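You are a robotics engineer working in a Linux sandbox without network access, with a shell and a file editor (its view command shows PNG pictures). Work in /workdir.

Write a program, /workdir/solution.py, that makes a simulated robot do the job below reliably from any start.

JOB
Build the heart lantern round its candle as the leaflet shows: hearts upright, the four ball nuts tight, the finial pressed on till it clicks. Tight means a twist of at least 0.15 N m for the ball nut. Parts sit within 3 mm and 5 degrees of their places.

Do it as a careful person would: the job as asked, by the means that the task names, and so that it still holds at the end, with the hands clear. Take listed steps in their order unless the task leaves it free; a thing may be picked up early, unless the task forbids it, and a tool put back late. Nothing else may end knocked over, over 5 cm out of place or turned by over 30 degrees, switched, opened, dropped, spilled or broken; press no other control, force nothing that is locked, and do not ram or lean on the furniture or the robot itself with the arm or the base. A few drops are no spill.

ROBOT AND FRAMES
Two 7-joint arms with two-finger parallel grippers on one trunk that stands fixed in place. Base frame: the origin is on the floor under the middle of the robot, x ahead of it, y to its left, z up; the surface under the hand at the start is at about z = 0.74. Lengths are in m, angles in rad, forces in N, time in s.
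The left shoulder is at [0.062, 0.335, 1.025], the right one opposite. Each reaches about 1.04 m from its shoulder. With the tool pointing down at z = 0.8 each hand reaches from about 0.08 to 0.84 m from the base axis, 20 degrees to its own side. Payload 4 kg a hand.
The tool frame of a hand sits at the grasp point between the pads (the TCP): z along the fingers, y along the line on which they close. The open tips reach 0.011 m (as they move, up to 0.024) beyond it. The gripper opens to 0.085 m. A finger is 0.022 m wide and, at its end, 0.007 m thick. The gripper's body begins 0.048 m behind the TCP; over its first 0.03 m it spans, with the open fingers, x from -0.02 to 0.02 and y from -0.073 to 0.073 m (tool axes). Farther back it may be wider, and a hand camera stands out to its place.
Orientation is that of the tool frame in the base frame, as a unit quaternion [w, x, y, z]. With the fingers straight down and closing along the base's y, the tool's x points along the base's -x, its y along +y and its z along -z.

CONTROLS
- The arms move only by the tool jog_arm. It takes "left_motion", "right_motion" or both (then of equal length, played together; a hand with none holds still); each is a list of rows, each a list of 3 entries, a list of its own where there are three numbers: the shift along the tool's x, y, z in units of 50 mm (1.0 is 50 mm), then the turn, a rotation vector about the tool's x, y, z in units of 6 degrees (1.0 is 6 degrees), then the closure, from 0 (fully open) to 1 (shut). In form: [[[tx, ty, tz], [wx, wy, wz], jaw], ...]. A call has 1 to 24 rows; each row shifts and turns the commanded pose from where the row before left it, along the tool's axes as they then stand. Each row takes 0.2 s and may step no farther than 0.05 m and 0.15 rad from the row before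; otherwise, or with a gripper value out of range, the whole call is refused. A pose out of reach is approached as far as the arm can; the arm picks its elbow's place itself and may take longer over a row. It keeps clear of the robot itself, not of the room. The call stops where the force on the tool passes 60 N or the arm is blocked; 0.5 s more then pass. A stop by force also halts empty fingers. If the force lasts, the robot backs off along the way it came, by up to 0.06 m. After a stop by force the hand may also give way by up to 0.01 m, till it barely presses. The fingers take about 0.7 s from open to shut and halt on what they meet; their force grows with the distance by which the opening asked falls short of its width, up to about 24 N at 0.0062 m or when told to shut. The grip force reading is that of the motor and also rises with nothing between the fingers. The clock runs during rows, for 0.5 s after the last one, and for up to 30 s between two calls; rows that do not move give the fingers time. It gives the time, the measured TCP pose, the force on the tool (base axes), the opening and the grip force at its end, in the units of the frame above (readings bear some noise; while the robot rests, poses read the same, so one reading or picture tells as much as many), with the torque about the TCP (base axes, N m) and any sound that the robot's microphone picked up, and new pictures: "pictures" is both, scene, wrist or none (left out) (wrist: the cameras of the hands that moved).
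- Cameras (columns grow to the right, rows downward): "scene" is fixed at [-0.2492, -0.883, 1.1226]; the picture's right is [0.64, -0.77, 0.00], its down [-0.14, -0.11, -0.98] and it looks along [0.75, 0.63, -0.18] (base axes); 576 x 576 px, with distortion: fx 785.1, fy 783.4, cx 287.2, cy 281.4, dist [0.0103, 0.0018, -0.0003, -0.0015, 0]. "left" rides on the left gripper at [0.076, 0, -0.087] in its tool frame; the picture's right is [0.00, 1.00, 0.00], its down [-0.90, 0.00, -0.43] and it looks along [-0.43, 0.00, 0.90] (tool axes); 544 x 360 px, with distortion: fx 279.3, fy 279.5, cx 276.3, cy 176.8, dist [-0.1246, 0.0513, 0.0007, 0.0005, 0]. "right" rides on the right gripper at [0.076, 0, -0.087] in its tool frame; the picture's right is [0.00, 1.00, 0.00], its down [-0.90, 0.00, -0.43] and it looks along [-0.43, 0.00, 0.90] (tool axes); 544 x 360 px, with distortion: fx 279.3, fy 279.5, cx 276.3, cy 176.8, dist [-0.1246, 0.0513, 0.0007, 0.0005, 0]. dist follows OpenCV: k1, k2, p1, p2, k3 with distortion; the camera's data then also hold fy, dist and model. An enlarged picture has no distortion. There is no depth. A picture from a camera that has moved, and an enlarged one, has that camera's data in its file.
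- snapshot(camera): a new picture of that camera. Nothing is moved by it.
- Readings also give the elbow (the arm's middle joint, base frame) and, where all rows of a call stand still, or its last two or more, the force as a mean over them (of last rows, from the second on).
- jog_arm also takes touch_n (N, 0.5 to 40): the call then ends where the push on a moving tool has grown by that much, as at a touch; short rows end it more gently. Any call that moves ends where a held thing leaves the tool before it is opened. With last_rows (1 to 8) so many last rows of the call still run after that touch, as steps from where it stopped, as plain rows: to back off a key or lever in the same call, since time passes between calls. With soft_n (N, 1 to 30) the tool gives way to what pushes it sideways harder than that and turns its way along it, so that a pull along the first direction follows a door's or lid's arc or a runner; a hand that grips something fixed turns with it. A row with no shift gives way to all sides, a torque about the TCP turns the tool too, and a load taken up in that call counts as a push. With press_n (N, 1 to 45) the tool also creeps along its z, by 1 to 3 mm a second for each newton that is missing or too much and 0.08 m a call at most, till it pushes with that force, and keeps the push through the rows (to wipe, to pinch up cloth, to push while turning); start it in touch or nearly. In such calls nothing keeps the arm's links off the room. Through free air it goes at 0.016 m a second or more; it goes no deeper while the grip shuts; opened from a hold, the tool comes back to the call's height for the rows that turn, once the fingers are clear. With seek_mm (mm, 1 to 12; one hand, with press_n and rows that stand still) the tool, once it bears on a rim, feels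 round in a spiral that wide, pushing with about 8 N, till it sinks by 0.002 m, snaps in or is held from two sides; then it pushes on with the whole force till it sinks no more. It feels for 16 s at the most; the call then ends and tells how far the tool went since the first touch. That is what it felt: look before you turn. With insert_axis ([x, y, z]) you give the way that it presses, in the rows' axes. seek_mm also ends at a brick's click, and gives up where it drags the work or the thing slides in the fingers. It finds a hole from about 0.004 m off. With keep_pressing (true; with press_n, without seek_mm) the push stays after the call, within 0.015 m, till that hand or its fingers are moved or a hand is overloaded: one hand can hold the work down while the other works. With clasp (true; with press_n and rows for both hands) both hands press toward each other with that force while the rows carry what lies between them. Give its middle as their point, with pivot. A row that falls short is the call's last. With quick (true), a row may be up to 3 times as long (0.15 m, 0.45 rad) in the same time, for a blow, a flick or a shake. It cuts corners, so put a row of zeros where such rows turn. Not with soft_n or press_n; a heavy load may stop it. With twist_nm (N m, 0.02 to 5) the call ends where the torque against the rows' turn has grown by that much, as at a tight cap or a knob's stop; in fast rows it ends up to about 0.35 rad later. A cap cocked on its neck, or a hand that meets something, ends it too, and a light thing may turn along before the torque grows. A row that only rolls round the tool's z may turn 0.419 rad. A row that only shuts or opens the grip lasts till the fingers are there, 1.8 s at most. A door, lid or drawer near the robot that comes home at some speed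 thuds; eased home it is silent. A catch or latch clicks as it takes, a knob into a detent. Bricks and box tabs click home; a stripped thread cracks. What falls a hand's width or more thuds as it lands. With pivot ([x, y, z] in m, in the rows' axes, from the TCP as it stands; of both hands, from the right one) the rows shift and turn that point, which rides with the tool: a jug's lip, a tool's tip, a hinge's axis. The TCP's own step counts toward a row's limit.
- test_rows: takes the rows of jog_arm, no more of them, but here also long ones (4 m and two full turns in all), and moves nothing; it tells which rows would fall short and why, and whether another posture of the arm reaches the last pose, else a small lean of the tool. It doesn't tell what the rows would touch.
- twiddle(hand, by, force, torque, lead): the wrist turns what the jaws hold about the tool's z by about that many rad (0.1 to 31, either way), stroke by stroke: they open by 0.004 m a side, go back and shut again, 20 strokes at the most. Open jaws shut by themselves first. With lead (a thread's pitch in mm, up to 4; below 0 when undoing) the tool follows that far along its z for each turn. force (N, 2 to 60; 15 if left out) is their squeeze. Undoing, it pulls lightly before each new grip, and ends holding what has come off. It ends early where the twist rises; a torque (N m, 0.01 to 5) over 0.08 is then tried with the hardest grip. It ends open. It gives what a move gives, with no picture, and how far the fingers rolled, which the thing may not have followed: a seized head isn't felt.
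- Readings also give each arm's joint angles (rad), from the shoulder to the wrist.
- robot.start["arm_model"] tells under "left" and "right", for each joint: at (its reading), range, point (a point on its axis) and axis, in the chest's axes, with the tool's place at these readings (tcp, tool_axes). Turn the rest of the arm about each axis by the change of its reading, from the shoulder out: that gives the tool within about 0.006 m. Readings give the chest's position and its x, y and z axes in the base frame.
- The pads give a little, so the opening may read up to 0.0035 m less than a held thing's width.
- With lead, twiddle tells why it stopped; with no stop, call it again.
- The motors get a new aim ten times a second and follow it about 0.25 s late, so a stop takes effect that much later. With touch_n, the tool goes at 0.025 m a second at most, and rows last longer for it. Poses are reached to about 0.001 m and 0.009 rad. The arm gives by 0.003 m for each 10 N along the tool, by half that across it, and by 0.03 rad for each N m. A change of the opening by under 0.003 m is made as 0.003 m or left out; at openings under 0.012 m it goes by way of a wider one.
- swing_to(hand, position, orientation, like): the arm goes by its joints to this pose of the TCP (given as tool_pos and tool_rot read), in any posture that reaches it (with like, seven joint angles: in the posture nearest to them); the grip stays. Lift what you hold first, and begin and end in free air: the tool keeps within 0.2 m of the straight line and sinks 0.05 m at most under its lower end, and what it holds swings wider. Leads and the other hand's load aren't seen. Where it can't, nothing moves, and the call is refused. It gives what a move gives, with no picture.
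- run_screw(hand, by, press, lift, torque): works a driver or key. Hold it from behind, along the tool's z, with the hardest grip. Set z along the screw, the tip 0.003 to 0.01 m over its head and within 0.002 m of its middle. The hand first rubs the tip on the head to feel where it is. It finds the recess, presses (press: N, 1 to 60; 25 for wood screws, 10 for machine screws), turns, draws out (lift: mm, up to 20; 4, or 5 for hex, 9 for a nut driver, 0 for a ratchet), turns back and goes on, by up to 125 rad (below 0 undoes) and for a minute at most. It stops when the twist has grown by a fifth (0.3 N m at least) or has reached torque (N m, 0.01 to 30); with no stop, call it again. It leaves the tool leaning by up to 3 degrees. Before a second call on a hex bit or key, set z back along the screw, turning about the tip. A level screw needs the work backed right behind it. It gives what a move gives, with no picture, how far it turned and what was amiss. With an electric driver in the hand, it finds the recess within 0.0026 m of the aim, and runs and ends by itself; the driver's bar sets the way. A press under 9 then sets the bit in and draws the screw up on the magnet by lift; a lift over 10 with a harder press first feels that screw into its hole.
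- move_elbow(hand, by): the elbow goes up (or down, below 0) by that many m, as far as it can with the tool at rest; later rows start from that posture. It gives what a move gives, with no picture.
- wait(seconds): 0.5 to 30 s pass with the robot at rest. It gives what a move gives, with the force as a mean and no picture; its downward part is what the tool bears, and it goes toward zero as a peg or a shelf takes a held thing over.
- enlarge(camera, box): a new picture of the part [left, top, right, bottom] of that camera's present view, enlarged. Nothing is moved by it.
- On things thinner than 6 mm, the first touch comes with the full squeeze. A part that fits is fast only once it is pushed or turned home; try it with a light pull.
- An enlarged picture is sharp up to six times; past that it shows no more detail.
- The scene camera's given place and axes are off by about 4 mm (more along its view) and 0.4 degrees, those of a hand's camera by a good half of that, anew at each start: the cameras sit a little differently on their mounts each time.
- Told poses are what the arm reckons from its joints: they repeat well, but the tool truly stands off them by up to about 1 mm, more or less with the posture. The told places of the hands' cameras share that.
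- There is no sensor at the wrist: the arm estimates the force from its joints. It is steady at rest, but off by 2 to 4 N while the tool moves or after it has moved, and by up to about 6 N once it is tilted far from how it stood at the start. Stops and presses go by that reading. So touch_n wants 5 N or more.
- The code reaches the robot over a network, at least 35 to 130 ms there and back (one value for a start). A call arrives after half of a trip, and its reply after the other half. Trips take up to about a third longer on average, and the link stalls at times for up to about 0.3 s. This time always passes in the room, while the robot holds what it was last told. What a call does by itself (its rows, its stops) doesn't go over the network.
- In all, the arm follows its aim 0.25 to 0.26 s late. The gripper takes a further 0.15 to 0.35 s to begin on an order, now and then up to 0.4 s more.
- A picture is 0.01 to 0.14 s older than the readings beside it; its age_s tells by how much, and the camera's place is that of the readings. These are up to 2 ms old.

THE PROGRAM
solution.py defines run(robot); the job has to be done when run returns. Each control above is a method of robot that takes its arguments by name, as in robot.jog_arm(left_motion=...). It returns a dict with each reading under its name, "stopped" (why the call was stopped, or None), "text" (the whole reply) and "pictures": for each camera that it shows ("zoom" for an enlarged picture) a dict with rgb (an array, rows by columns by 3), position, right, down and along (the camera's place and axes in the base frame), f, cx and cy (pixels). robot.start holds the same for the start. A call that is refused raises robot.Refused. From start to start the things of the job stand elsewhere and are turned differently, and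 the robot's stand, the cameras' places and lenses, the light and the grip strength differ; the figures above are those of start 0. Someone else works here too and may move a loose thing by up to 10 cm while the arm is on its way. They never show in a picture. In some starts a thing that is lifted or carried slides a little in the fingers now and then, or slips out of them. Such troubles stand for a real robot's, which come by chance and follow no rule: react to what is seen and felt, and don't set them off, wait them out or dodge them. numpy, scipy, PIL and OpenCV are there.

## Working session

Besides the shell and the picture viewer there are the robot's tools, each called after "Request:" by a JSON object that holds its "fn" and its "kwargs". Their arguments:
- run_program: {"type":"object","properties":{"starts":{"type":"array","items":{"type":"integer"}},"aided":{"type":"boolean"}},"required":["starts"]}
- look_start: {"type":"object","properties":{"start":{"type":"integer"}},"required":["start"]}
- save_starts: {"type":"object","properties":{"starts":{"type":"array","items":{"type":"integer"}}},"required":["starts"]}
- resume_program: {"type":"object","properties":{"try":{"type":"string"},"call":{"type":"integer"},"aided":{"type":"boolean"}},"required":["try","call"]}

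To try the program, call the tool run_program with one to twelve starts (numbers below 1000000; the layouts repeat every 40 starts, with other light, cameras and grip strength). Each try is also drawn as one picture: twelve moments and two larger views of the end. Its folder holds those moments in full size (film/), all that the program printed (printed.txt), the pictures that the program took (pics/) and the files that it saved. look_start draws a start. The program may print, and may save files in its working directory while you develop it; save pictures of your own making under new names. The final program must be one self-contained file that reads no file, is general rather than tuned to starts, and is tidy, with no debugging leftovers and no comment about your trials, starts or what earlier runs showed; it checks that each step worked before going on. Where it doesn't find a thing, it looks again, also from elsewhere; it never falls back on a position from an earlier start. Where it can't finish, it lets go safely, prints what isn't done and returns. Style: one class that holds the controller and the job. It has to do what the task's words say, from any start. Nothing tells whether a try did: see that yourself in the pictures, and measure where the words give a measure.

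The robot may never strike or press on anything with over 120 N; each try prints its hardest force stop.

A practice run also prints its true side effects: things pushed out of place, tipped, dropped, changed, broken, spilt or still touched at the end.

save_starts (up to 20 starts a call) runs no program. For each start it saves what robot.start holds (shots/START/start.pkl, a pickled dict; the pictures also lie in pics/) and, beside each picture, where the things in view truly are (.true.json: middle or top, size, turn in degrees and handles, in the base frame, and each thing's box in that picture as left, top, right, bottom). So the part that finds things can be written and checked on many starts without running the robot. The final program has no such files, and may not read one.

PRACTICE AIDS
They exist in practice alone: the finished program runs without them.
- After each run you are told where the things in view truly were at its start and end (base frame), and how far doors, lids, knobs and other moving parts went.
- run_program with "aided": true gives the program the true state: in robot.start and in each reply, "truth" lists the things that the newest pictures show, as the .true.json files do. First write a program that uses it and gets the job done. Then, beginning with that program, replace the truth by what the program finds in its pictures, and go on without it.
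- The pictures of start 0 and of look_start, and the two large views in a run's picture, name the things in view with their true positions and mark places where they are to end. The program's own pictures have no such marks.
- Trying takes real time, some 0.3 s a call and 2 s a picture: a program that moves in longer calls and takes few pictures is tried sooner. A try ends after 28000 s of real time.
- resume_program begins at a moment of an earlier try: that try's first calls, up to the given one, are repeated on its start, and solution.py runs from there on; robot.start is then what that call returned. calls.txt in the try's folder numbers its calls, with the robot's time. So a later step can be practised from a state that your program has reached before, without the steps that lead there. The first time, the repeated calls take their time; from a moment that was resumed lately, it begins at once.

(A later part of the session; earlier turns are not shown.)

```bash
cd /workdir && cat src/70_job.py src/80_top.py src/90_run.py
```

```text
    # ------------------------------------------------------------ making room

    def choose_site(self):
        """A place between the racks where both hands reach over the whole lantern."""
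        racks = [(rack.pose, SOLIDS[rack.kind][0]) for rack in self.all("post rack", "panel rack")]

        def merit(site):
            rim = apply(site, filling(SOLIDS["base"][0]))
            room = min(distance(rim, *rack).min() for rack in racks)
            reach = min(self.slack(hand, downward(apply(site, [0.055, y, 0.29])))
                        for hand, y in (("left", -0.055), ("right", 0.055)))
            return 4 * min(room, 0.02) + min(reach, 0.02) - 0.05 * apart(site, self.one("base").pose)

        return max((frame([x, y, TABLE]) for x in max(self.front + 0.08, 0.49) + np.arange(8) * 0.01
                    for y in np.arange(-12, 13) * 0.01), key=merit)

    def drag_path(self):
        """Poses of the base from where it is to the site."""
        start = self.one("base").pose
        return [frame(start[:3, 3] + part * (self.site - start)[:3, 3], yaw=(1 - part) * yaw_of(start))
                for part in np.linspace(0, 1, 12)]

    def crowding(self, points):
        """How far points lie inside the room that the base needs on its way and at the site."""
        solid = SOLIDS["base"][0]
        points = np.array(points) * [1, 1, 0] + (TABLE + 0.009) * UP
        way = np.min([distance(points, pose, solid) for pose in self.drag_path()], 0)
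        return np.maximum(0.05 - way, 0.075 - distance(points, self.site, solid))

    def free_place(self, thing):
        """A level place within easy reach of the left hand, with room round it."""
        places = np.array([(x, y, 0) for x in np.arange(self.front + 0.06, 0.66, 0.01)
                           for y in np.arange(0.1, 0.44, 0.01)])
        places[:, 2] = self.surface(places)
        level = np.all([self.surface(places + offset) == places[:, 2] for offset in disc(45, count=12)], 0)
        places = places[level & (self.crowding(places) < -0.02)]
        racks = self.all("post rack", "panel rack")
        room = np.min([distance(places + 0.01 * UP, other.pose, solid) for other in self.things
                       if not any(other is one for one in (thing, *racks)) for solid in SOLIDS[other.kind]], 0)
        merit = (np.minimum(room, 0.06) + 0.2 * np.minimum(room, 0.15) + places[:, 2]
                 - 0.08 * np.linalg.norm(places[:, :2] - [0.54, 0.27], axis=1))
        return frame(places[merit.argmax()])

    def shift(self, thing, goals):
        """Moves a thing to one of the goals, with the hand that suits it."""
        hand = max(HANDS, key=lambda hand: self.plan(hand, thing, goals)[0] + 0.5 * (hand == "left"))
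        self.set_down(hand, self.take(hand, thing, goals))

    def put_aside(self, thing):
        place, stance = self.free_place(thing), STANCES.get(thing.kind, frame())
        self.shift(thing, [place @ frame(yaw=yaw) @ stance for yaw in ALL_ROUND[::2]])

    def stage(self, thing, stance, goals, holds):
        """Lays a thing so that the left hand can take it with one of the holds and bring it to a goal."""
        place, here = self.free_place(thing), thing.pose
        poses, merits = [here] + [place @ frame(yaw=yaw) @ stance for yaw in ALL_ROUND], []
        for thing.pose in poses:
            merits.append(self.plan("left", thing, goals, holds)[0])
        thing.pose = here
        if merits[0] < max(merits) - 0.1:
            self.shift(thing, [pose for pose, merit in zip(poses, merits) if merit > max(merits) - 0.03])

    # ------------------------------------------------------------ the steps

    def place_base(self):
        """Slides the base to the site, with one finger in its recess."""
        base = self.one("base")
        self.site = self.choose_site()
        for thing in self.all("candle") + self.all("cup", "finial", "nut"):
            if self.crowding([thing.pose[:3, 3]])[0] > 0:
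                self.put_aside(thing)
        hand = max(HANDS, key=lambda hand: self.plan(hand, base, [self.site])[0])
        self.use(hand)
        self.grasp(hand, base, [self.site])
        self.follow(hand, [pose @ inverse(base.grip) for pose in self.drag_path()])
        pose = self.aim[hand] @ base.grip
        base.pose = frame([*pose[:2, 3], TABLE], yaw=yaw_of(pose))
        self.release(hand)
        self.spot(hand, base)
        if apart(base.pose, self.site) > 0.01 or abs(yaw_of(base.pose)) > 6 * DEG:
            raise Trouble("the base didn't slide to its site")
        base.built = True

    def fit_part(self, hand, thing, seats, depth, force):
        base = self.one("base")
        if self.held[hand] is not thing:
            thing.seat = inverse(base.pose) @ self.take(hand, thing, [base.pose @ seat for seat in seats])
        self.insert(hand, thing.seat, depth, force)
        self.release(hand)

    def fit_cup(self):
        self.fit_part("left", self.one("cup"), [frame([0, 0, 0.005], yaw=yaw) for yaw in ALL_ROUND[::2]], 0.013, 10)

    def fit_candle(self):
        self.fit_part("left", self.one("candle"), [frame([0, 0, 0.009], yaw=yaw) for yaw in ALL_ROUND[::2]], 0.025, 10)

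    def fit_post(self, corner):
        post = next(post for post in self.all("post") if not post.built)
        seat = frame([*np.array(CORNERS[corner]) * MM, 0.006], yaw=QUARTERS[corner])
        self.fit_part("left", post, [seat], 0.012, 15)

    def fit_panel(self, colour, side):
        panel = next(panel for panel in self.all(colour + " panel") if not panel.built)
        seat = frame(yaw=QUARTERS[side]) @ frame([0, -0.055, 0.018])
        seats = [seat, seat @ frame(yaw=np.pi)] if colour == "red" else [seat]
        self.fit_part("right", panel, seats, 0.144, 10)

    def fit_roof(self):
        base = self.one("base")
        if not self.held["right"]:
            self.use("right")
            self.travel("right", downward(apply(base.pose, [0.02, -0.08, 0.2]), np.pi))
            self.spot("right", base)
        self.fit_part("right", self.one("roof"), [frame([0, 0, 0.148])], 0.015, 10)

    # ------------------------------------------------------------ the nuts

    def round_views(self, nut):
        """Three tool poses round a nut from which the left hand sees it; none if there is no room for them."""
        place = nut.pose[:3, 3] + 0.07 * UP
        way = place - self.shoulder["left"]
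        poses = [downward(place, np.arctan2(way[1], way[0]) + np.pi + swing) for swing in (-2.1, 0, 2.1)]
        if all(self.reaches("left", pose) for pose in poses) and self.clearance(poses, self.body(0.04), [nut]) > 0.02:
            return poses
        return []

    def find_hole(self, views, middle):
        """The direction in which a nut's hole faces, or None if none of the pictures shows it."""
        ways, sums, counts = ball(1000, 1500), 0, 0
        rings = np.array([[(disc(radius, 9, count=8)) @ align(UP, way).T for radius in (1.6, 5.2)] for way in ways])
        for view in views:
            sight = view.eye[:3, 3] - middle
            facing = ways @ sight > 0.3 * np.linalg.norm(sight)
            pixels = self.project(view, middle + rings)
            red = map_coordinates(self.layers(view, "any")[0], pixels.T[::-1], order=1, mode="nearest").T
            sums += facing * (1 - red[:, 0].mean(1) / np.maximum(np.quantile(red[:, 1], 0.2, axis=1), 1))
            counts += facing
        darkness = sums / np.maximum(counts, 1) + 0.03 * counts
        return ways[darkness.argmax()] if darkness.max() > 0.42 else None

    def examine(self, nut):
        """Looks at a nut from three sides and notes how it lies; gives the height of its middle."""
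        if not self.round_views(nut):
            self.put_aside(nut)
        self.use("left")
        self.jaw["left"], views = 1 - GRIPS["nut"][0] / OPENING, []
        for pose in self.round_views(nut):
            self.travel("left", pose)
            if not views:
                self.spot("left", nut, 0.02)
            views.append(self.look_at("left", apply(nut.pose, ball(16, 30))))
        pose, share = self.fit(views, OUTLINES["nut"], frame(nut.pose[:3, 3]), (3, 3, 3, 0, 0, 0), reach=0.005,
                               covers=self.obstacles([nut]))
        if share < 0.65:
            nut.lost = True
            raise Trouble("a nut isn't where it was")
        middle, ground = pose[:3, 3], self.surface(pose[:3, 3])
        hole = self.find_hole(views, middle)
        lie = STANCES["nut"] if hole is None else frame(yaw=np.arctan2(hole[1], hole[0])) @ tipped(np.arccos(-hole[2]))
        nut.pose = frame([*middle[:2], ground]) @ lie
        return middle[2] - ground

    def tumble(self, nut):
        """Rolls a nut in the fingers by up to 85 degrees toward standing on its flat."""
        tilt = tilt_of(nut.pose)
        step = min(tilt - 95 * DEG if tilt > 105 * DEG else tilt, 85 * DEG)
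        hold = frame(rotation=turn([0, tilt, 0])) @ downward([0, 0, 0], np.pi, -step / 2)
        holds = [hold @ frame([0, 0, 0.0037 - tip_reach(0.024)])]
        goals = [self.free_place(nut) @ frame(yaw=yaw) @ tipped(tilt - step) for yaw in ALL_ROUND]
        self.stage(nut, tipped(tilt), goals, holds)
        self.set_down("left", self.take("left", nut, goals, holds))

    def stand_up(self, nut):
        """Brings a nut to stand on its flat, where the left hand can take it from straight above."""
        for attempt in range(6):
            height = self.examine(nut)
            if attempt == 0 and tilt_of(nut.pose) < DEG and height > 0.0106:
                nut.pose = frame([*nut.pose[:2, 3], self.surface(nut.pose[:3, 3])]) @ tipped(80 * DEG)
            if tilt_of(nut.pose) < DEG:
                return
            self.tumble(nut)
        raise Trouble("a nut couldn't be stood on its flat")

    def twist(self, hand, by, torque):
        """Turns the nut between the fingers; gives how far, and whether the twist rose to the torque."""
        reply = self.call("twiddle", hand=hand, by=by, force=15, torque=torque, lead=1.0)
        self.aim[hand], self.jaw[hand] = self.tool(hand), 1 - self.width(hand) / OPENING
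        return reply.get("fingers rolled", 0), "rose to the torque" in (reply["stopped"] or "")

    def find_stud(self, hand, seat):
        """Where the nut's middle has to go, from a close picture of its stud."""
        pose = raised(self.one("base").pose @ seat, -0.009)
        view = self.look_at(hand, apply(pose, OUTLINES["stud"][0][0][0]))
        pose, share = self.fit([view], OUTLINES["stud"], pose, (2, 2, 0, 0, 0, 0), reach=0.003)
        if share < 0.45:
            raise Trouble("a stud isn't where it should be")
        return apply(pose, 0.009 * UP)

    def fit_nut(self, corner):
        """Sets a nut on a stud and runs it down to the roof."""
        base, hand = self.one("base"), "left"
        nut = min((nut for nut in self.all("nut") if not nut.built), key=lambda nut: apart(nut.pose, base.pose))
        self.stand_up(nut)
        seat = frame([*np.array(CORNERS[corner]) * MM, 0.165])
        goals = [base.pose @ seat @ frame(yaw=yaw) for yaw in ALL_ROUND]
        self.take(hand, nut, goals, [inverse(frame(rotation=nut.pose[:3, :3])) @ pinch(0.009, 0.024, yaw, 0)
                                     for yaw in ALL_ROUND])
        goal = min(goals, key=lambda goal: abs(self.posture(hand, goal @ inverse(nut.grip))[6] + 1.2))
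        self.carry(hand, raised(goal, 0.033))
        self.spot(hand, self.landmark())
        goal[:3, 3] = self.find_stud(hand, seat)
        for _ in range(4):
            home = self.line_up(hand, goal, 0.02)
            self.move(hand, raised(home, 0.011), step=0.005)
            self.feel(hand, raised(home, -0.003), 5)
            if apart(self.inspect(hand), goal) < 0.001 and 0.003 < (self.tool(hand) - home)[2, 3] < 0.008:
                break
            self.move(hand, raised(home, 0.02), step=0.005)
        else:
            raise Trouble("a nut couldn't be set on its stud")
        turned, down = 0, False
        for _ in range(8):
            rolled, rose = self.twist(hand, min(48 - turned, 31), 0.06)
            turned += rolled
            down = rose and turned > 25
            if down or turned > 47:
                break
        self.release(hand)
        if not down:
            nut.pose, nut.lost = goal, True
            raise Trouble("a nut didn't run down its stud")
        self.build_in(nut, seat)

    def tighten(self, corner):
        """Tightens a nut while the other hand holds the lantern by the opposite one."""
        nut, opposite = (min(self.all("nut"), key=lambda nut: np.linalg.norm(nut.seat[:2, 3] / MM - CORNERS[k]))
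                         for k in (corner, corner - 2))
        hand = "left" if nut.pose[1, 3] > opposite.pose[1, 3] else "right"
        helper, outward = OTHER[hand], np.pi / 2 if hand == "left" else -np.pi / 2
        self.use(helper)
        self.grasp(helper, opposite, [opposite.pose], [pinch(0.009, 0.024, outward + swing, 25 * DEG)
                                                       for swing in (0, -0.3, 0.3)])
        self.grasp(hand, nut, [nut.pose], [pinch(0.009, 0.024, yaw, 0) for yaw in ALL_ROUND])
        tight = any(self.twist(hand, 1.5, torque)[1] for torque in (0.22, 0.22, 0.19, 0.17))
        self.release(hand)
        self.release(helper)
        if not tight:
            raise Trouble("a nut didn't come tight")

    # ------------------------------------------------------------ the finial

    def meeting(self, holds):
        """A pose for the finial, low over the table, at which both hands have reach and room for their holds."""
        body = self.body(0.052)

        def merit(pose):
            tools = [pose @ hold for hold in holds]
            if not all(map(self.reaches, HANDS, tools)):
                return -np.inf
            return 30 * self.clearance(tools, body, self.all("finial"), 0.02) - pose[2, 3] - sum(
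                map(self.strain, HANDS, tools))

        return max((frame([self.front + 0.13, y, z], turn([lean * DEG, 0, 0]))
                    for y in (0.18, 0.24) for z in (0.83, 0.87, 0.91, 0.95) for lean in (35, 45)), key=merit)

    def hand_over(self, finial):
        """The left hand takes the finial by its lobes and offers its faces to the right hand."""
        giver = frame(rotation=STANCES["finial"][:3, :3].T) @ pinch(0.007, 0.035, -np.pi / 2, 0)
        taker = downward([0, 0, 0.006], np.pi)
        place = self.meeting((giver, taker))
        self.stage(finial, STANCES["finial"], [place], [giver])
        self.take("left", finial, [place], [giver])
        self.carry("left", place)
        pose = self.inspect("left") @ frame([0, 0.001, 0]) @ taker
        self.jaw["right"] = 1 - 0.028 / OPENING
        self.travel("right", pose @ frame(-0.04 * UP))
        if self.feel("right", pose) > 0.003 or abs(self.set_jaw("right", 0) - 0.013) > 0.003:
            self.release("right", 0.028)
            raise Trouble("the finial couldn't be handed over")
        grip = inverse(self.tool("right")) @ self.tool("left") @ finial.grip
        self.release("left")
        finial.grip, self.held["right"] = frame(grip[:3, 3] * [1, 0, 1], taker[:3, :3].T), finial

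    def fit_finial(self):
        """Sets the finial in the roof, its heart along the red panels, and presses till it clicks."""
        base, finial, hand = self.one("base"), self.one("finial"), "right"
        if self.held[hand] is not finial:
            self.hand_over(finial)
        self.use(hand)
        seat = min((frame([0, 0, 0.211], yaw=yaw) for yaw in QUARTERS[1::2]),
                   key=lambda seat: self.strain(hand, base.pose @ seat @ inverse(finial.grip)))
        self.insert(hand, seat, 0.01, 6)
        clicked = any(self.follow(hand, [self.aim[hand]], rest=9, press_n=force).get("heard")
                      for force in (18, 26, 32, 38, 45, 45))
        self.move(hand, raised(self.aim[hand], 0.002))
        self.release(hand, 0.03)
        if not clicked:
            raise Trouble("the finial didn't click")

    # ------------------------------------------------------------ the whole job

    def steps(self):
        """The leaflet's steps in their order: name, method and arguments."""
        return [("finding the parts", self.survey), ("the base", self.place_base), ("the cup", self.fit_cup),
                ("the candle", self.fit_candle),
                *((f"post {k + 1}", self.fit_post, k) for k in range(4)),
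                *((f"red panel {k + 1}", self.fit_panel, "red", 2 * k + 1) for k in range(2)),
                *((f"pink panel {k + 1}", self.fit_panel, "pink", 2 * k) for k in range(2)),
                ("the roof", self.fit_roof),
                *((f"nut {k + 1}", self.fit_nut, k) for k in range(4)),
                *((f"tightening nut {k + 1}", self.tighten, k) for k in range(4)),
                ("the finial", self.fit_finial)]

    def regroup(self):
        """After trouble: lets go of what is built in, puts small things back and finds what was lost."""
        for hand, thing in self.held.items():
            if thing and (thing.built or thing.kind == "base"):
                self.release(hand)
            elif thing and thing.kind in ("cup", "candle", "nut") or thing and (hand, thing.kind) == ("left", "finial"):
                self.set_down(hand, thing.pose)
        for thing in self.things:
            if thing.lost:
                self.recover(thing)

    def attempt(self, step, arguments):
        """Does a step, afresh after each trouble; gives the last trouble if it can't be done."""
        for count in range(8):
            try:
                if count:
                    self.regroup()
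                return step(*arguments)
            except (Trouble, self.robot.Refused) as error:
                trouble = error
        return trouble

    def withdraw(self):
        """Puts down what the hands still hold and takes them clear."""
        for hand, thing in self.held.items():
            if thing and not thing.built:
                self.set_down(hand, thing.pose)
            elif thing:
                self.release(hand)
        for hand in HANDS:
            self.park(hand)

    def build(self):
        steps = self.steps()
        while steps:
            _, step, *arguments = steps[0]
            if trouble := self.attempt(step, arguments):
                print(f"Stopped because {trouble}. Not done: {', '.join(name for name, *_ in steps)}.")
                break
            steps.pop(0)
        else:
            print("The lantern is built.")
        self.attempt(self.withdraw, ())


def run(robot):
    LanternBuilder(robot).build()
```

```bash
cd /workdir && cat dev.py x_c.py x_d.py; cat t3.py t4.py ck.py; ls; ls runs | tail -40
```

```text
import pickle, time, os, sys, traceback
np.set_printoptions(suppress=True, linewidth=200)
def brief(T): return f"({T[0,3]*1e3:.1f},{T[1,3]*1e3:.1f},{T[2,3]*1e3:.1f}) y{np.degrees(yaw_of(T)):.1f} t{np.degrees(min(tilt_of(T),np.pi-tilt_of(T))):.1f}"
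class Dev(LanternBuilder):
    ncall=0; nfit=0; npic=0; verbose=True; draw=True
    def __init__(s,robot,resume=None):
        s.t0=time.time(); Dev.me=s
        if resume:
            s.__dict__.update(pickle.load(open('/workdir/runs/%s/ckpt_%s.pkl'%tuple(resume.split('/')),'rb'))); s.robot=robot
            robot.start['pictures']=s.pics0; s.t0=time.time(); s.npic=0; s.__dict__.setdefault('bias',{h:np.zeros(3) for h in HANDS})
            s.wall=s.fixtures[1][0][1,3]
            for t in s.things:
                if not hasattr(t,'on'): t.on=s.one('base') if t.built else None
                if not hasattr(t,'lost'): t.lost=False; t.built|=t.kind=='base' and hasattr(s,'site')
        else:
            LanternBuilder.__init__(s,robot); s.pics0=robot.start['pictures']
            s.tag='%d'%(abs(hash(tuple(robot.start['right_tool_pos'])))%1000)
    def save(s,name,quiet=False):
        d={k:v for k,v in s.__dict__.items() if k!='robot'}
        pickle.dump(d,open(f'ckpt_{name}.pkl','wb')); line=f'== CKPT {name} call {s.ncall} t {s.reading["t"]} real {time.time()-s.t0:.0f}'
        s.log(line,not quiet)
    def log(s,line,loud=True):
        open('log.txt','a').write(line+'\n')
        if loud: print(line)
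    def call(s,control,**a):
        try: r=LanternBuilder.call(s,control,**a)
        except s.robot.Refused as e: s.log(f'  REFUSED {control} {str(e)[:200]}'); raise
        s.ncall+=1
        if control in('snapshot','enlarge'): s.npic+=1; return r
        h=a.get('hand') or ('left' if 'left_motion' in a else 'right')
        ex={k:v for k,v in r.items() if k not in('text','pictures','t','stopped','truth') and not k.startswith(('left_','right_','chest','stopped')) and 'joints allow' not in k}
        opt={k:(round(v,3) if isinstance(v,float) else v) for k,v in a.items() if not k.endswith('motion') and k not in('hand','insert_axis','pivot')}
        ex={k:v for k,v in ex.items() if not(control=='move_elbow' and 'out of reach' in k)}
        loud=s.verbose is True or ex or (r['stopped'] and 'as much as was asked' not in r['stopped']) or (s.verbose and 'touch_n' in a and s.held[h])
        if control=='twiddle' and not s.verbose: loud=False
        s.log(' '.join(map(str,[f"  #{s.ncall} t{r['t']:.0f} {h[0]} {'' if control=='jog_arm' else control}",brief(s.tool(h)),'F',r[h+'_contact_force'],'Mz',r[h+'_wrist_torque'][2],'w%.1f'%(r[h+'_grip_width']*1e3),'q%.1f,%.1f'%tuple(r[h+'_joint angles'][2::4]),opt or '',(r['stopped'] or '').replace('stopped in row','STOP').replace('the force on the tool changed by as much as was asked','touch').split('; the commanded')[0].replace(' (left hand)','').replace(' (right hand)','')[:200],ex or ''])),loud)
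        return r
    def view_of(s,hand,picture):
        v=LanternBuilder.view_of(s,hand,picture); v.n=s.ncall; v.npic=s.npic; return v
    def fit(s,views,outlines,pose,play,pivot=None,reach=0.004,covers=(),**k):
        out=LanternBuilder.fit(s,views,outlines,pose,play,pivot,reach,covers,**k); s.nfit+=1
        bare=[{k:x for k,x in vars(v).items() if k not in('rgb','layers')} for v in views]
        with open('fits.pkl','ab') as f: pickle.dump(dict(n=s.nfit,views=bare,outlines=outlines,pose=pose,play=play,pivot=pivot,reach=reach,covers=covers,out=out),f)
        who=sys._getframe(1).f_code.co_name
        d=inverse(frame(pose[:3,3]))@out[0]
        s.log(f'  fit{s.nfit} {who} #{s.ncall} {brief(out[0])} d {np.round(d[:3,3]*1e3,1)} q{out[1]:.2f}',s.verbose or out[1]<0.5)
        if s.draw:
            ims=[]
            for v in views[-2:]:
                im=cv2.resize(v.rgb[:,:,::-1].astype(np.uint8),None,fx=1.5,fy=1.5,interpolation=cv2.INTER_CUBIC)
                rows=s.edges(v,outlines,out[0],0.001,covers)
                for P,r in zip(s.project(v,apply(out[0],rows[:,:3])),rows):
                    ok=r[8]>5 and abs((P-r[5:7])@r[3:5])*r[7]<max(.0005,.8*r[7])
                    cv2.circle(im,tuple(np.int32(((P+.5)*1.5-.5)*16)),12,(0,255,0) if ok else (255,0,255),-1,cv2.LINE_AA,4)
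                ims.append(im[:536])
            cv2.imwrite(f'fit{s.nfit:03d}_{who}.jpg',np.hstack(ims),[1,88])
        return out
    def recover(s,thing):
        a=thing.pose; n=s.ncall; LanternBuilder.recover(s,thing); s.log(f'  RECOVERED {thing.kind} #{n}-{s.ncall} {brief(a)} -> {brief(thing.pose)}')
    def locate(s,views,kind,*a):
        out=LanternBuilder.locate(s,views,kind,*a); s.log(f'  locate {kind} {out[0]:.2f} {brief(out[1])}',s.verbose and len(views)>1); return out
    def regroup(s):
        s.ntr=getattr(s,'ntr',0)+1; s.call('snapshot',camera='scene'); s.npic+=0; s.save(f'trouble{s.ntr}',quiet=True); LanternBuilder.regroup(s)
    def scene(s,point,half):
        v=LanternBuilder.view_of(s,'left',s.pics0['scene']); u=s.project(v,np.array(point),v.told); r=half*v.focus[0]/apply(inverse(v.told),point)[2]
        return s.call('enlarge',camera='scene',box=[int(np.clip(x,0,576)) for x in(u[0]-r,u[1]-r,u[0]+r,u[1]+r)])
    def truth(s,name,r=None): return [t for t in (r or s.reading).get('truth',[]) if t['name'].endswith(name)]
def _init(e,*a):
    Exception.__init__(e,*a); s=Dev.me; s.log(f'  TROUBLE #{s.ncall} {a[0]} | '+'>'.join([f.name for f in traceback.extract_stack()][:-1][-5:]))
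Trouble.__init__=_init
def stretch(s,first,last):
    names=[x[0] for x in s.steps()]
    for name,step,*a in s.steps()[names.index(first):names.index(last)+1]:
        if s.attempt(step,a):
            print('GAVE UP in',name); s.call('snapshot',camera='scene'); s.look('left'); s.look('right'); s.save('trouble'); return False
        s.save(name.replace(' ','_'),quiet=True)
    return True
def run(robot):
    s=Dev(robot); s.verbose=False
    stretch(s,'finding the parts','the roof'); s.save('end')
def run(robot):
    s=Dev(robot,'028_start18/post_4'); s.verbose=True; s.ncall=204
    s.reading.update({k:v for k,v in robot.start.items() if k!='pictures'}); s.aim={h:s.tool(h) for h in HANDS}; s.jaw['right']=1; s.jaw['left']=1-s.width('left')/OPENING
    v=LanternBuilder.view_of(s,'left',s.pics0['scene']); p=apply(s.one('base').pose,[0,0,.09]); u=s.project(v,p,v.told); r=.12*v.focus[0]/apply(inverse(v.told),p)[2]
    box=[int(np.clip(x,0,576)) for x in(u[0]-r,u[1]-r,u[0]+r,u[1]+r)]
    def show():
        z=robot.enlarge(camera='scene',box=box)
        T=[t for t in z.get('truth',[]) if np.hypot(t['centre'][0]-.5,t['centre'][1])<.15 and t['centre'][2]<.93 and any(k in t['name'] for k in('panel','post','base'))]
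        print('     ',' '.join('%s(%.0f,%.0f,%.0f|%.0f)'%(t['name'].split()[-1][:3],*np.array(t['centre'])*1e3,t.get('tilt',0)) for t in T))
    show(); s.look('right'); s.set_jaw('right',.022); show(); s.move('right',raised(s.aim['right'],.05),step=.013); show(); s.move('right',raised(s.aim['right'],.02)); show()
    for k in range(4): s.call('wait',seconds=3); show()
import json,sv
from lantern import *
import lantern
def jview(f):
    d=json.load(open(f[:-4]+'.json')); d['rgb']=cv2.imread(f)[:,:,::-1]
    s=LanternBuilder.__new__(LanternBuilder); s.mount={'left':np.eye(4)}; s.reading={'left_grip_width':0.085}
    return s.view_of('left',d)
def orth(v,c,z,half,res,yaw=0):
    g=np.arange(-half,half,res); X,Y=np.meshgrid(g,g)
    P=apply(frame([c[0],c[1],z],yaw=yaw),np.stack([-Y,-X,0*X],-1))
    u=LanternBuilder.project(v,P).astype(np.float32)
    return cv2.remap(v.rgb[:,:,::-1].astype(np.uint8),u[...,0],u[...,1],cv2.INTER_CUBIC)
def grid(im,step):
    im=im.copy(); n=im.shape[0]//2
    for k in range(-40,41):
        p=int(n+k*step); ov=im.copy(); cv2.line(ov,(p,0),(p,9999),(255,255,0),1); cv2.line(ov,(0,p),(9999,p),(255,255,0),1); im=cv2.addWeighted(ov,.6 if k==0 else .2,im,.4 if k==0 else .8,0)
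    return im
if __name__=='__main__':
    v=jview('runs/003_start0/pics/022_zoom.png')
    m=(v.rgb[...,0]>2.2*v.rgb[...,1]); ys,xs=np.nonzero(m)
    ray=v.eye[:3,:3]@np.r_[(np.array([xs.mean(),ys.mean()])-v.middle)/v.focus,1]; c=v.eye[:3,3]+ray*(0.7475-v.eye[2,3])/ray[2]; print(c,v.eye[:3,3])
    a=grid(orth(v,c,0.7475,0.035,0.0001,np.radians(-137)),50)
    V=sv.load(0)
    b=grid(orth(V[0],(0.59,-0.301),0.778,0.0875,0.00025,np.radians(4)),40)
    cv2.imwrite('v/a.png',np.hstack([a,b]))
    for k in (0,9,11,13):
        print(k,[ (t['name'],t['centre'],t['size'],t['yaw'],t['tilt']) for v in sv.load(k) for t in v.truth or [] if 'finial' in t['name']][:1])
def cview(run,k,ck,hand='left',width=0.05):
    """k-th picture taken (1-based)"""
    import pickle,glob
    d=pickle.load(open(ck if '/' in ck else f'runs/{run}/ckpt_{ck}.pkl','rb'))
    s=LanternBuilder.__new__(LanternBuilder); s.__dict__.update(d); s.reading[hand+'_grip_width']=width
    f=pics(run)[k-1]; p=json.load(open(f[:-4]+'.json')); p['rgb']=cv2.imread(f)[:,:,::-1]
    return s,s.view_of(hand,p)
def pics(run):
    import glob
    return sorted([f for f in glob.glob(f'runs/{run}/pics/*.png') if '/000_' not in f],key=lambda f:int(f.split('/')[-1].split('_')[0]))
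def fits(run,off=0):
    import pickle
    out={}; P=pics(run)
    with open(f'runs/{run}/fits.pkl','rb') as f:
        while True:
            try: d=pickle.load(f)
            except EOFError: return out
            d['files']=[P[v['npic']-1+off] for v in d['views']]; out[d['n']]=d
def fviews(d): return [SimpleNamespace(**v,rgb=np.float32(cv2.imread(f)[:,:,::-1]),layers={}) for v,f in zip(d['views'],d['files'])]
S=LanternBuilder.__new__(LanternBuilder)
def polar(v,T,z,r0,r1,res=0.02):
    r=np.arange(r0,r1,res); a=np.arange(0,360,.5)*DEG
    P=np.stack([np.outer(r,np.cos(a)),np.outer(r,np.sin(a)),np.full((len(r),len(a)),z)],-1)*MM
    u=np.float32(LanternBuilder.project(v,apply(T,P))); im=cv2.remap(v.rgb[:,:,::-1].astype(np.uint8),u,None,cv2.INTER_CUBIC)
    for k in range(int(r0)+1,int(r1)+1):
        y=int((k-r0)/res); cv2.line(im,(0,y),(720,y),(255,255,0),1); cv2.putText(im,str(k),(2,y-2),0,.4,(0,255,255))
    return im
from t3 import *
s=LanternBuilder.__new__(LanternBuilder); s.mount={h:np.eye(4) for h in HANDS}
import glob
def tr(k,name):
    out={}
    for f in glob.glob(f'shots/{k}/pics/*.true.json'):
        for t in json.load(open(f))['things']:
            if t['name'].endswith(name): out[tuple(t['centre'])]=t
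    return list(out.values())
if __name__=='__main__':
  for k in (0,2,6,9,11,13,16,19):
    V=sv.load(k); line=f'{k}: '
    for name,z,vs in(('panel',.77,V[:1]),('post',.755,V[3:4])):
        T=tr(k,name); c=np.mean([t['centre'] for t in T],0); yaw=wrap(np.mean([wrap(t['yaw']*DEG,np.pi/2) for t in T]),np.pi/2)
        v=vs[0]; F=frame([c[0],c[1],z],yaw=yaw); L=s.layers(v,'warm')[0]
        def prof(pts): 
            u=s.project(v,apply(F,pts)); return map_coordinates(L,u.T[::-1],order=1).T.mean(0)
        g=np.arange(-.32,.2,.0005)
        px=np.gradient(prof(np.array([[[x,y,0] for x in g] for y in np.linspace(-.1,.1,21)])))
        py=np.gradient(prof(np.array([[[x,y,0] for y in g] for x in np.linspace(-.09,-.05,21)])))
        def pk(p,a,b,sg): m=(g>a)&(g<b); return g[m][np.argmax(p[m]*sg)]*1e3
        line+=f'{name} n{len(T)} yaw{yaw/DEG:.0f} x {pk(px,-.3,-.2,1):.0f} {pk(px,.03,.09,-1):.0f} y {pk(py,-.15,-.09,1):.0f} {pk(py,.09,.15,-1):.0f} '
        line+=str([np.round(apply(inverse(F),t['centre'])[:2]*1e3).tolist() for t in (tr(k,'roof') if name=='panel' else tr(k,'cup'))])+' | '
    print(line)
import pickle
from lantern import *
np.set_printoptions(suppress=True,precision=3,linewidth=200)
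def load(name):
    s=LanternBuilder.__new__(LanternBuilder); s.__dict__.update(pickle.load(open('/workdir/runs/%s/ckpt_%s.pkl'%tuple(name.split('/')),'rb')))
    s.wall=s.fixtures[1][0][1,3]
    for t in s.things:
        t.__dict__.setdefault("lost",False)
        if not hasattr(t,'on'): t.on=s.one('base') if t.built else None
    return s
__pycache__
build.py
ck.py
ckpt
core0.py
dev.py
ed.py
lantern.py
lantern_old.py
lib0.py
mont.py
pics
runs
shots
solution.py
src
src_old
start0
sv.py
t1.py
t10.py
t11.py
t12.py
t13.py
t14.py
t15.py
t2.py
t3.py
t4.py
t4b.py
t5.py
t6.py
t7.py
t8.py
t9.py
v
vis0.py
x_a.py
x_b.py
x_c.py
x_d.py
x_survey.py
014_start1
015_start1
016_start1
017_start1
018_start1
019_start10
019_start11
019_start7
019_start9
020_start1
021_start1
022_start1
023_start1
024_start1
025_start0
025_start10
025_start2
025_start3
025_start4
025_start5
025_start6
025_start7
025_start8
025_start9
026_start6
027_start6
028_start0
028_start10
028_start11
028_start12
028_start13
028_start14
028_start15
028_start16
028_start17
028_start18
028_start5
028_start8
029_start18
030_start18
```

View /workdir/start0/pics/000_scene.png

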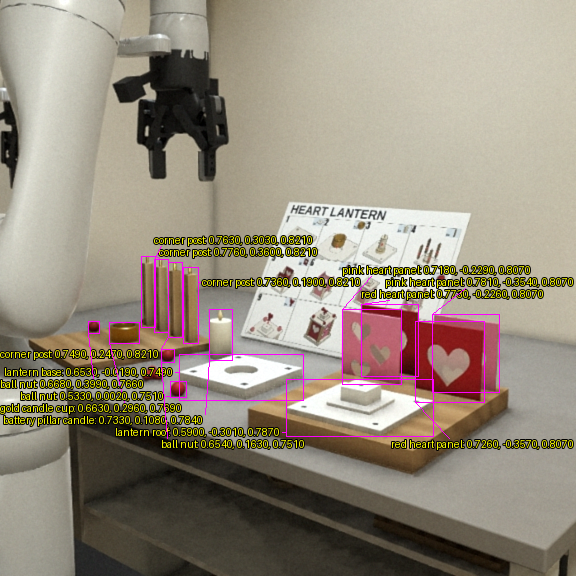

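```bash
cd /workdir && sed -n '/CKPT post_4/,/CKPT red_panel_2/p' runs/028_start18/log.txt | cut -c1-190 | head -60; ls runs/028_start18/*.jpg | tr '\n' ' '; for k in 0 5 11 12 14 17; do echo $k; grep -c "touch_n': 10" runs/028_start$k/log.txt; done
```

```text
== CKPT post_4 call 187 t 286.8 real 657
  #188 t289 l  (444.2,52.9,1080.1) y89.7 t0.1 F [0.3, -1.3, -0.1] Mz -0.01 w34.5 q0.1,-2.2   
  #189 t292 l  (449.1,385.8,1080.1) y0.2 t0.0 F [0.1, -3.0, 1.7] Mz 0.17 w34.5 q0.1,0.2   
  #190 t296 r  (610.3,-348.0,1080.3) y83.1 t0.2 F [-0.6, 1.2, 0.0] Mz 0.03 w22.3 q0.0,1.5   
  #191 t298 r  (610.8,-348.3,917.9) y83.5 t0.2 F [-1.5, 1.2, -0.3] Mz 0.12 w22.3 q0.0,1.5   
  locate red panel 0.84 (613.0,-347.9,743.0) y-96.8 t0.0
  fit28 spot #192 (613.0,-348.0,743.0) y-96.6 t0.0 d [ 0.  -0.1  0. ] q0.94
  #193 t299 r  (613.3,-347.7,900.0) y83.5 t0.2 F [-0.1, 0.5, -0.7] Mz 0.08 w22.3 q0.0,1.5   
  #194 t301 r  (613.4,-347.8,857.8) y83.5 t0.2 F [-1.1, 1.0, 0.4] Mz 0.05 w22.3 q0.0,1.5 {'touch_n': 8.0}  
  #195 t303 r  (613.2,-347.8,858.1) y83.5 t0.1 F [-1.6, 1.3, 0.7] Mz 0.01 w4.1 q0.0,1.5   
  #196 t304 r  (613.4,-347.2,888.4) y83.5 t0.2 F [-1.0, 0.6, -1.4] Mz -0.08 w4.1 q0.0,1.5   
  #197 t306 r  (612.3,-348.1,1049.0) y83.5 t0.2 F [-0.4, 0.2, -0.5] Mz 0.0 w4.1 q-0.0,1.5   
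  #198 t309 r  (552.2,-1.1,1049.0) y89.7 t0.5 F [-0.4, -0.2, 0.4] Mz -0.08 w4.1 q-0.1,1.0   
  #199 t310 r  (552.2,-1.3,1029.3) y89.7 t0.4 F [-0.2, -0.3, -0.5] Mz 0.08 w4.1 q-0.1,1.0   
  locate base 0.95 (502.2,-0.4,740.0) y-0.3 t0.0
  fit29 spot #200 (502.2,-0.2,740.0) y-0.7 t0.0 d [0.  0.2 0. ] q0.98
  fit30 inspect #201 (553.3,-2.4,912.5) y-90.2 t0.3 d [ 0.2 -0.6 -0.4] q1.00
  #202 t312 r  (557.3,1.2,1022.9) y89.7 t0.4 F [-1.6, -0.3, -0.7] Mz 0.07 w4.1 q-0.1,1.0   
  #203 t318 r  (557.7,1.2,902.5) y89.7 t0.3 F [-1.2, 1.3, 1.3] Mz 0.08 w4.1 q-0.0,1.0 {'touch_n': 10}  
  #204 t320 r  (558.7,1.6,877.3) y89.6 t0.4 F [-0.7, 2.3, 1.2] Mz -0.04 w4.1 q-0.1,1.0 {'touch_n': 10} STOP 7: touch 
  #205 t321 r  (558.4,0.6,877.5) y89.6 t0.4 F [-0.4, 1.7, 0.3] Mz -0.07 w22.0 q-0.1,1.0   
  #206 t322 r  (557.7,0.7,927.5) y89.6 t0.4 F [-0.8, 0.0, -1.1] Mz -0.05 w22.0 q-0.1,1.0   
== CKPT red_panel_1 call 206 t 322.4 real 757
  #207 t324 r  (557.7,0.4,948.1) y89.6 t0.4 F [-0.6, -0.4, -2.2] Mz -0.03 w22.0 q-0.1,1.0   
  #208 t326 r  (684.5,-226.7,948.2) y83.4 t0.1 F [-1.8, 0.8, -0.3] Mz 0.02 w22.0 q-0.0,1.3   
  #209 t327 r  (684.5,-226.7,918.4) y83.4 t0.3 F [-1.2, 1.0, -0.5] Mz 0.02 w22.0 q-0.0,1.3   
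  locate red panel 0.80 (682.8,-227.5,743.0) y-96.8 t0.0
  fit31 spot #210 (683.2,-227.9,743.0) y-96.7 t0.0 d [ 0.4 -0.5  0. ] q1.00
  #211 t328 r  (682.9,-227.0,900.1) y83.4 t0.2 F [-0.6, 1.0, -0.5] Mz -0.04 w22.0 q-0.1,1.3   
  #212 t331 r  (683.2,-227.9,858.0) y83.4 t0.2 F [-1.2, 0.5, 0.0] Mz 0.11 w22.0 q-0.0,1.3 {'touch_n': 8.0}  
  #213 t332 r  (683.2,-227.9,858.0) y83.4 t0.2 F [-1.3, 0.6, -0.2] Mz 0.1 w4.1 q-0.0,1.3   
  #214 t334 r  (682.8,-228.0,888.2) y83.4 t0.2 F [-1.6, 1.4, -2.3] Mz 0.02 w4.1 q-0.0,1.3   
  #215 t336 r  (682.5,-228.4,1050.2) y83.4 t0.2 F [-1.1, 1.6, -0.4] Mz -0.12 w4.1 q-0.0,1.3   
  #216 t338 r  (446.4,0.1,1049.4) y89.4 t0.6 F [-0.7, 0.3, -0.7] Mz -0.03 w4.1 q-0.1,0.8   
  #217 t339 r  (446.9,0.1,1029.3) y89.4 t0.5 F [-0.6, 0.4, -1.1] Mz 0.06 w4.1 q-0.1,0.8   
  locate base 0.14 (505.8,-8.6,740.0) y3.3 t0.0
  fit32 spot #218 (505.7,-8.2,740.0) y2.4 t0.0 d [-0.   0.3  0. ] q0.05
  TROUBLE #218 the base isn't where it was | attempt>fit_panel>fit_part>insert>spot
== CKPT trouble2 call 219 t 339.4 real 798
  #220 t341 r  (446.2,-0.3,1080.3) y89.4 t0.5 F [-0.2, 0.2, -0.6] Mz 0.05 w4.1 q-0.1,0.8   
  #221 t345 r  (449.5,-386.5,1079.3) y0.2 t0.0 F [-0.7, 1.8, -0.1] Mz 0.05 w4.1 q0.3,0.2   
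  #222 t346 l  (449.7,385.1,1110.3) y0.3 t0.0 F [-1.9, -1.3, 0.6] Mz 0.08 w34.5 q0.1,0.2   
  #223 t349 l  (454.5,-120.5,1110.4) y0.1 t25.5 F [-0.3, -0.4, 1.1] Mz 0.07 w34.5 q-0.2,-1.2   
  #225 t351 l  (419.9,0.3,1109.9) y0.1 t25.5 F [0.5, -1.0, 0.6] Mz 0.05 w34.5 q-0.2,-1.1   
  #226 t352 l  (419.9,-0.0,1109.8) y0.1 t25.5 F [0.5, -1.0, 0.6] Mz 0.05 w34.5 q-0.2,-1.1   
  #228 t354 l  (419.7,0.1,1109.8) y0.1 t25.5 F [0.4, -1.0, 0.6] Mz 0.05 w34.5 q-0.2,-1.1   
  #229 t355 l  (451.1,120.4,1109.8) y0.1 t25.5 F [-1.2, -0.8, 0.9] Mz -0.09 w34.5 q-0.1,-0.8   
  #231 t358 l  (448.3,386.2,1109.6) y0.2 t0.2 F [-0.3, -2.6, 1.1] Mz 0.02 w34.5 q0.2,0.2   
  #232 t359 l  (448.6,385.7,1079.8) y0.2 t0.2 F [-0.2, -1.4, 0.1] Mz 0.23 w34.5 q0.2,0.2   
  #233 t360 r  (449.7,-386.0,1109.7) y0.3 t0.0 F [-1.7, 1.5, -0.9] Mz -0.1 w4.1 q0.3,0.2   
  #234 t362 r  (559.7,-360.2,1110.2) y-0.1 t25.5 F [-1.5, 0.7, -1.2] Mz -0.1 w4.1 q0.3,0.2   
  #236 t364 r  (559.1,-139.8,1109.9) y-0.1 t25.5 F [-1.9, -0.3, 0.1] Mz 0.03 w4.1 q0.2,-0.5   
  #237 t365 r  (559.1,-140.0,1109.8) y-0.1 t25.5 F [-1.8, -0.5, 0.1] Mz 0.05 w4.1 q0.2,-0.5   
  #239 t367 r  (449.7,-385.2,1110.3) y-0.2 t0.4 F [-1.5, 1.5, -0.3] Mz -0.08 w0.0 q0.4,0.2  STOP 8: the held thing left the tool {'heard': 'thud'}
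  TROUBLE #239 the red panel slipped from the fingers | use>park>travel>follow>check_hold
== CKPT trouble3 call 240 t 367.2 real 872
  #241 t368 r  (449.8,-385.2,1110.2) y-0.2 t0.3 F [-1.8, 0.9, -0.1] Mz -0.04 w0.0 q0.4,0.2   
  #242 t370 r  (418.7,-449.9,1110.1) y-0.5 t25.4 F [-1.2, 0.9, -0.3] Mz -0.1 w0.0 q0.4,0.5   
  #244 t371 r  (419.1,-450.3,1110.0) y-0.5 t25.4 F [-1.1, 0.9, 0.0] Mz -0.1 w0.0 q0.4,0.5   
  #245 t372 r  (419.8,-385.0,1110.3) y0.2 t25.8 F [-1.1, 0.8, 0.4] Mz 0.03 w0.0 q0.2,0.2   
runs/028_start18/fit001_calibrate.jpg runs/028_start18/fit002_calibrate.jpg runs/028_start18/fit003_survey.jpg runs/028_start18/fit004_survey.jpg runs/028_start18/fit005_spot.jpg runs/028_start18/fit006_spot.jpg runs/028_start18/fit007_spot.jpg runs/028_start18/fit008_spot.jpg runs/028_start18/fit009_inspect.jpg runs/028_start18/fit010_inspect.jpg runs/028_start18/fit011_spot.jpg runs/028_start18/fit012_spot.jpg runs/028_start18/fit013_inspect.jpg runs/028_start18/fit014_spot.jpg runs/028_start18/fit015_spot.jpg runs/028_start18/fit016_inspect.jpg runs/028_start18/fit017_spot.jpg runs/028_start18/fit018_spot.jpg runs/028_start18/fit019_inspect.jpg runs/028_start18/fit020_spot.jpg runs/028_start18/fit021_spot.jpg runs/028_start18/fit022_inspect.jpg runs/028_start18/fit023_spot.jpg runs/028_start18/fit024_confirm.jpg runs/028_start18/fit025_spot.jpg runs/028_start18/fit026_spot.jpg runs/028_start18/fit027_inspect.jpg runs/028_start18/fit028_spot.jpg runs/028_start18/fit029_spot.jpg runs/028_start18/fit030_inspect.jpg runs/028_start18/fit031_spot.jpg runs/028_start18/fit032_spot.jpg runs/028_start18/fit033_confirm.jpg runs/028_start18/fit034_confirm.jpg runs/028_start18/fit035_confirm.jpg runs/028_start18/fit036_confirm.jpg runs/028_start18/fit037_confirm.jpg runs/028_start18/fit038_confirm.jpg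 0
8
5
11
11
11
12
11
14
11
17
11
```

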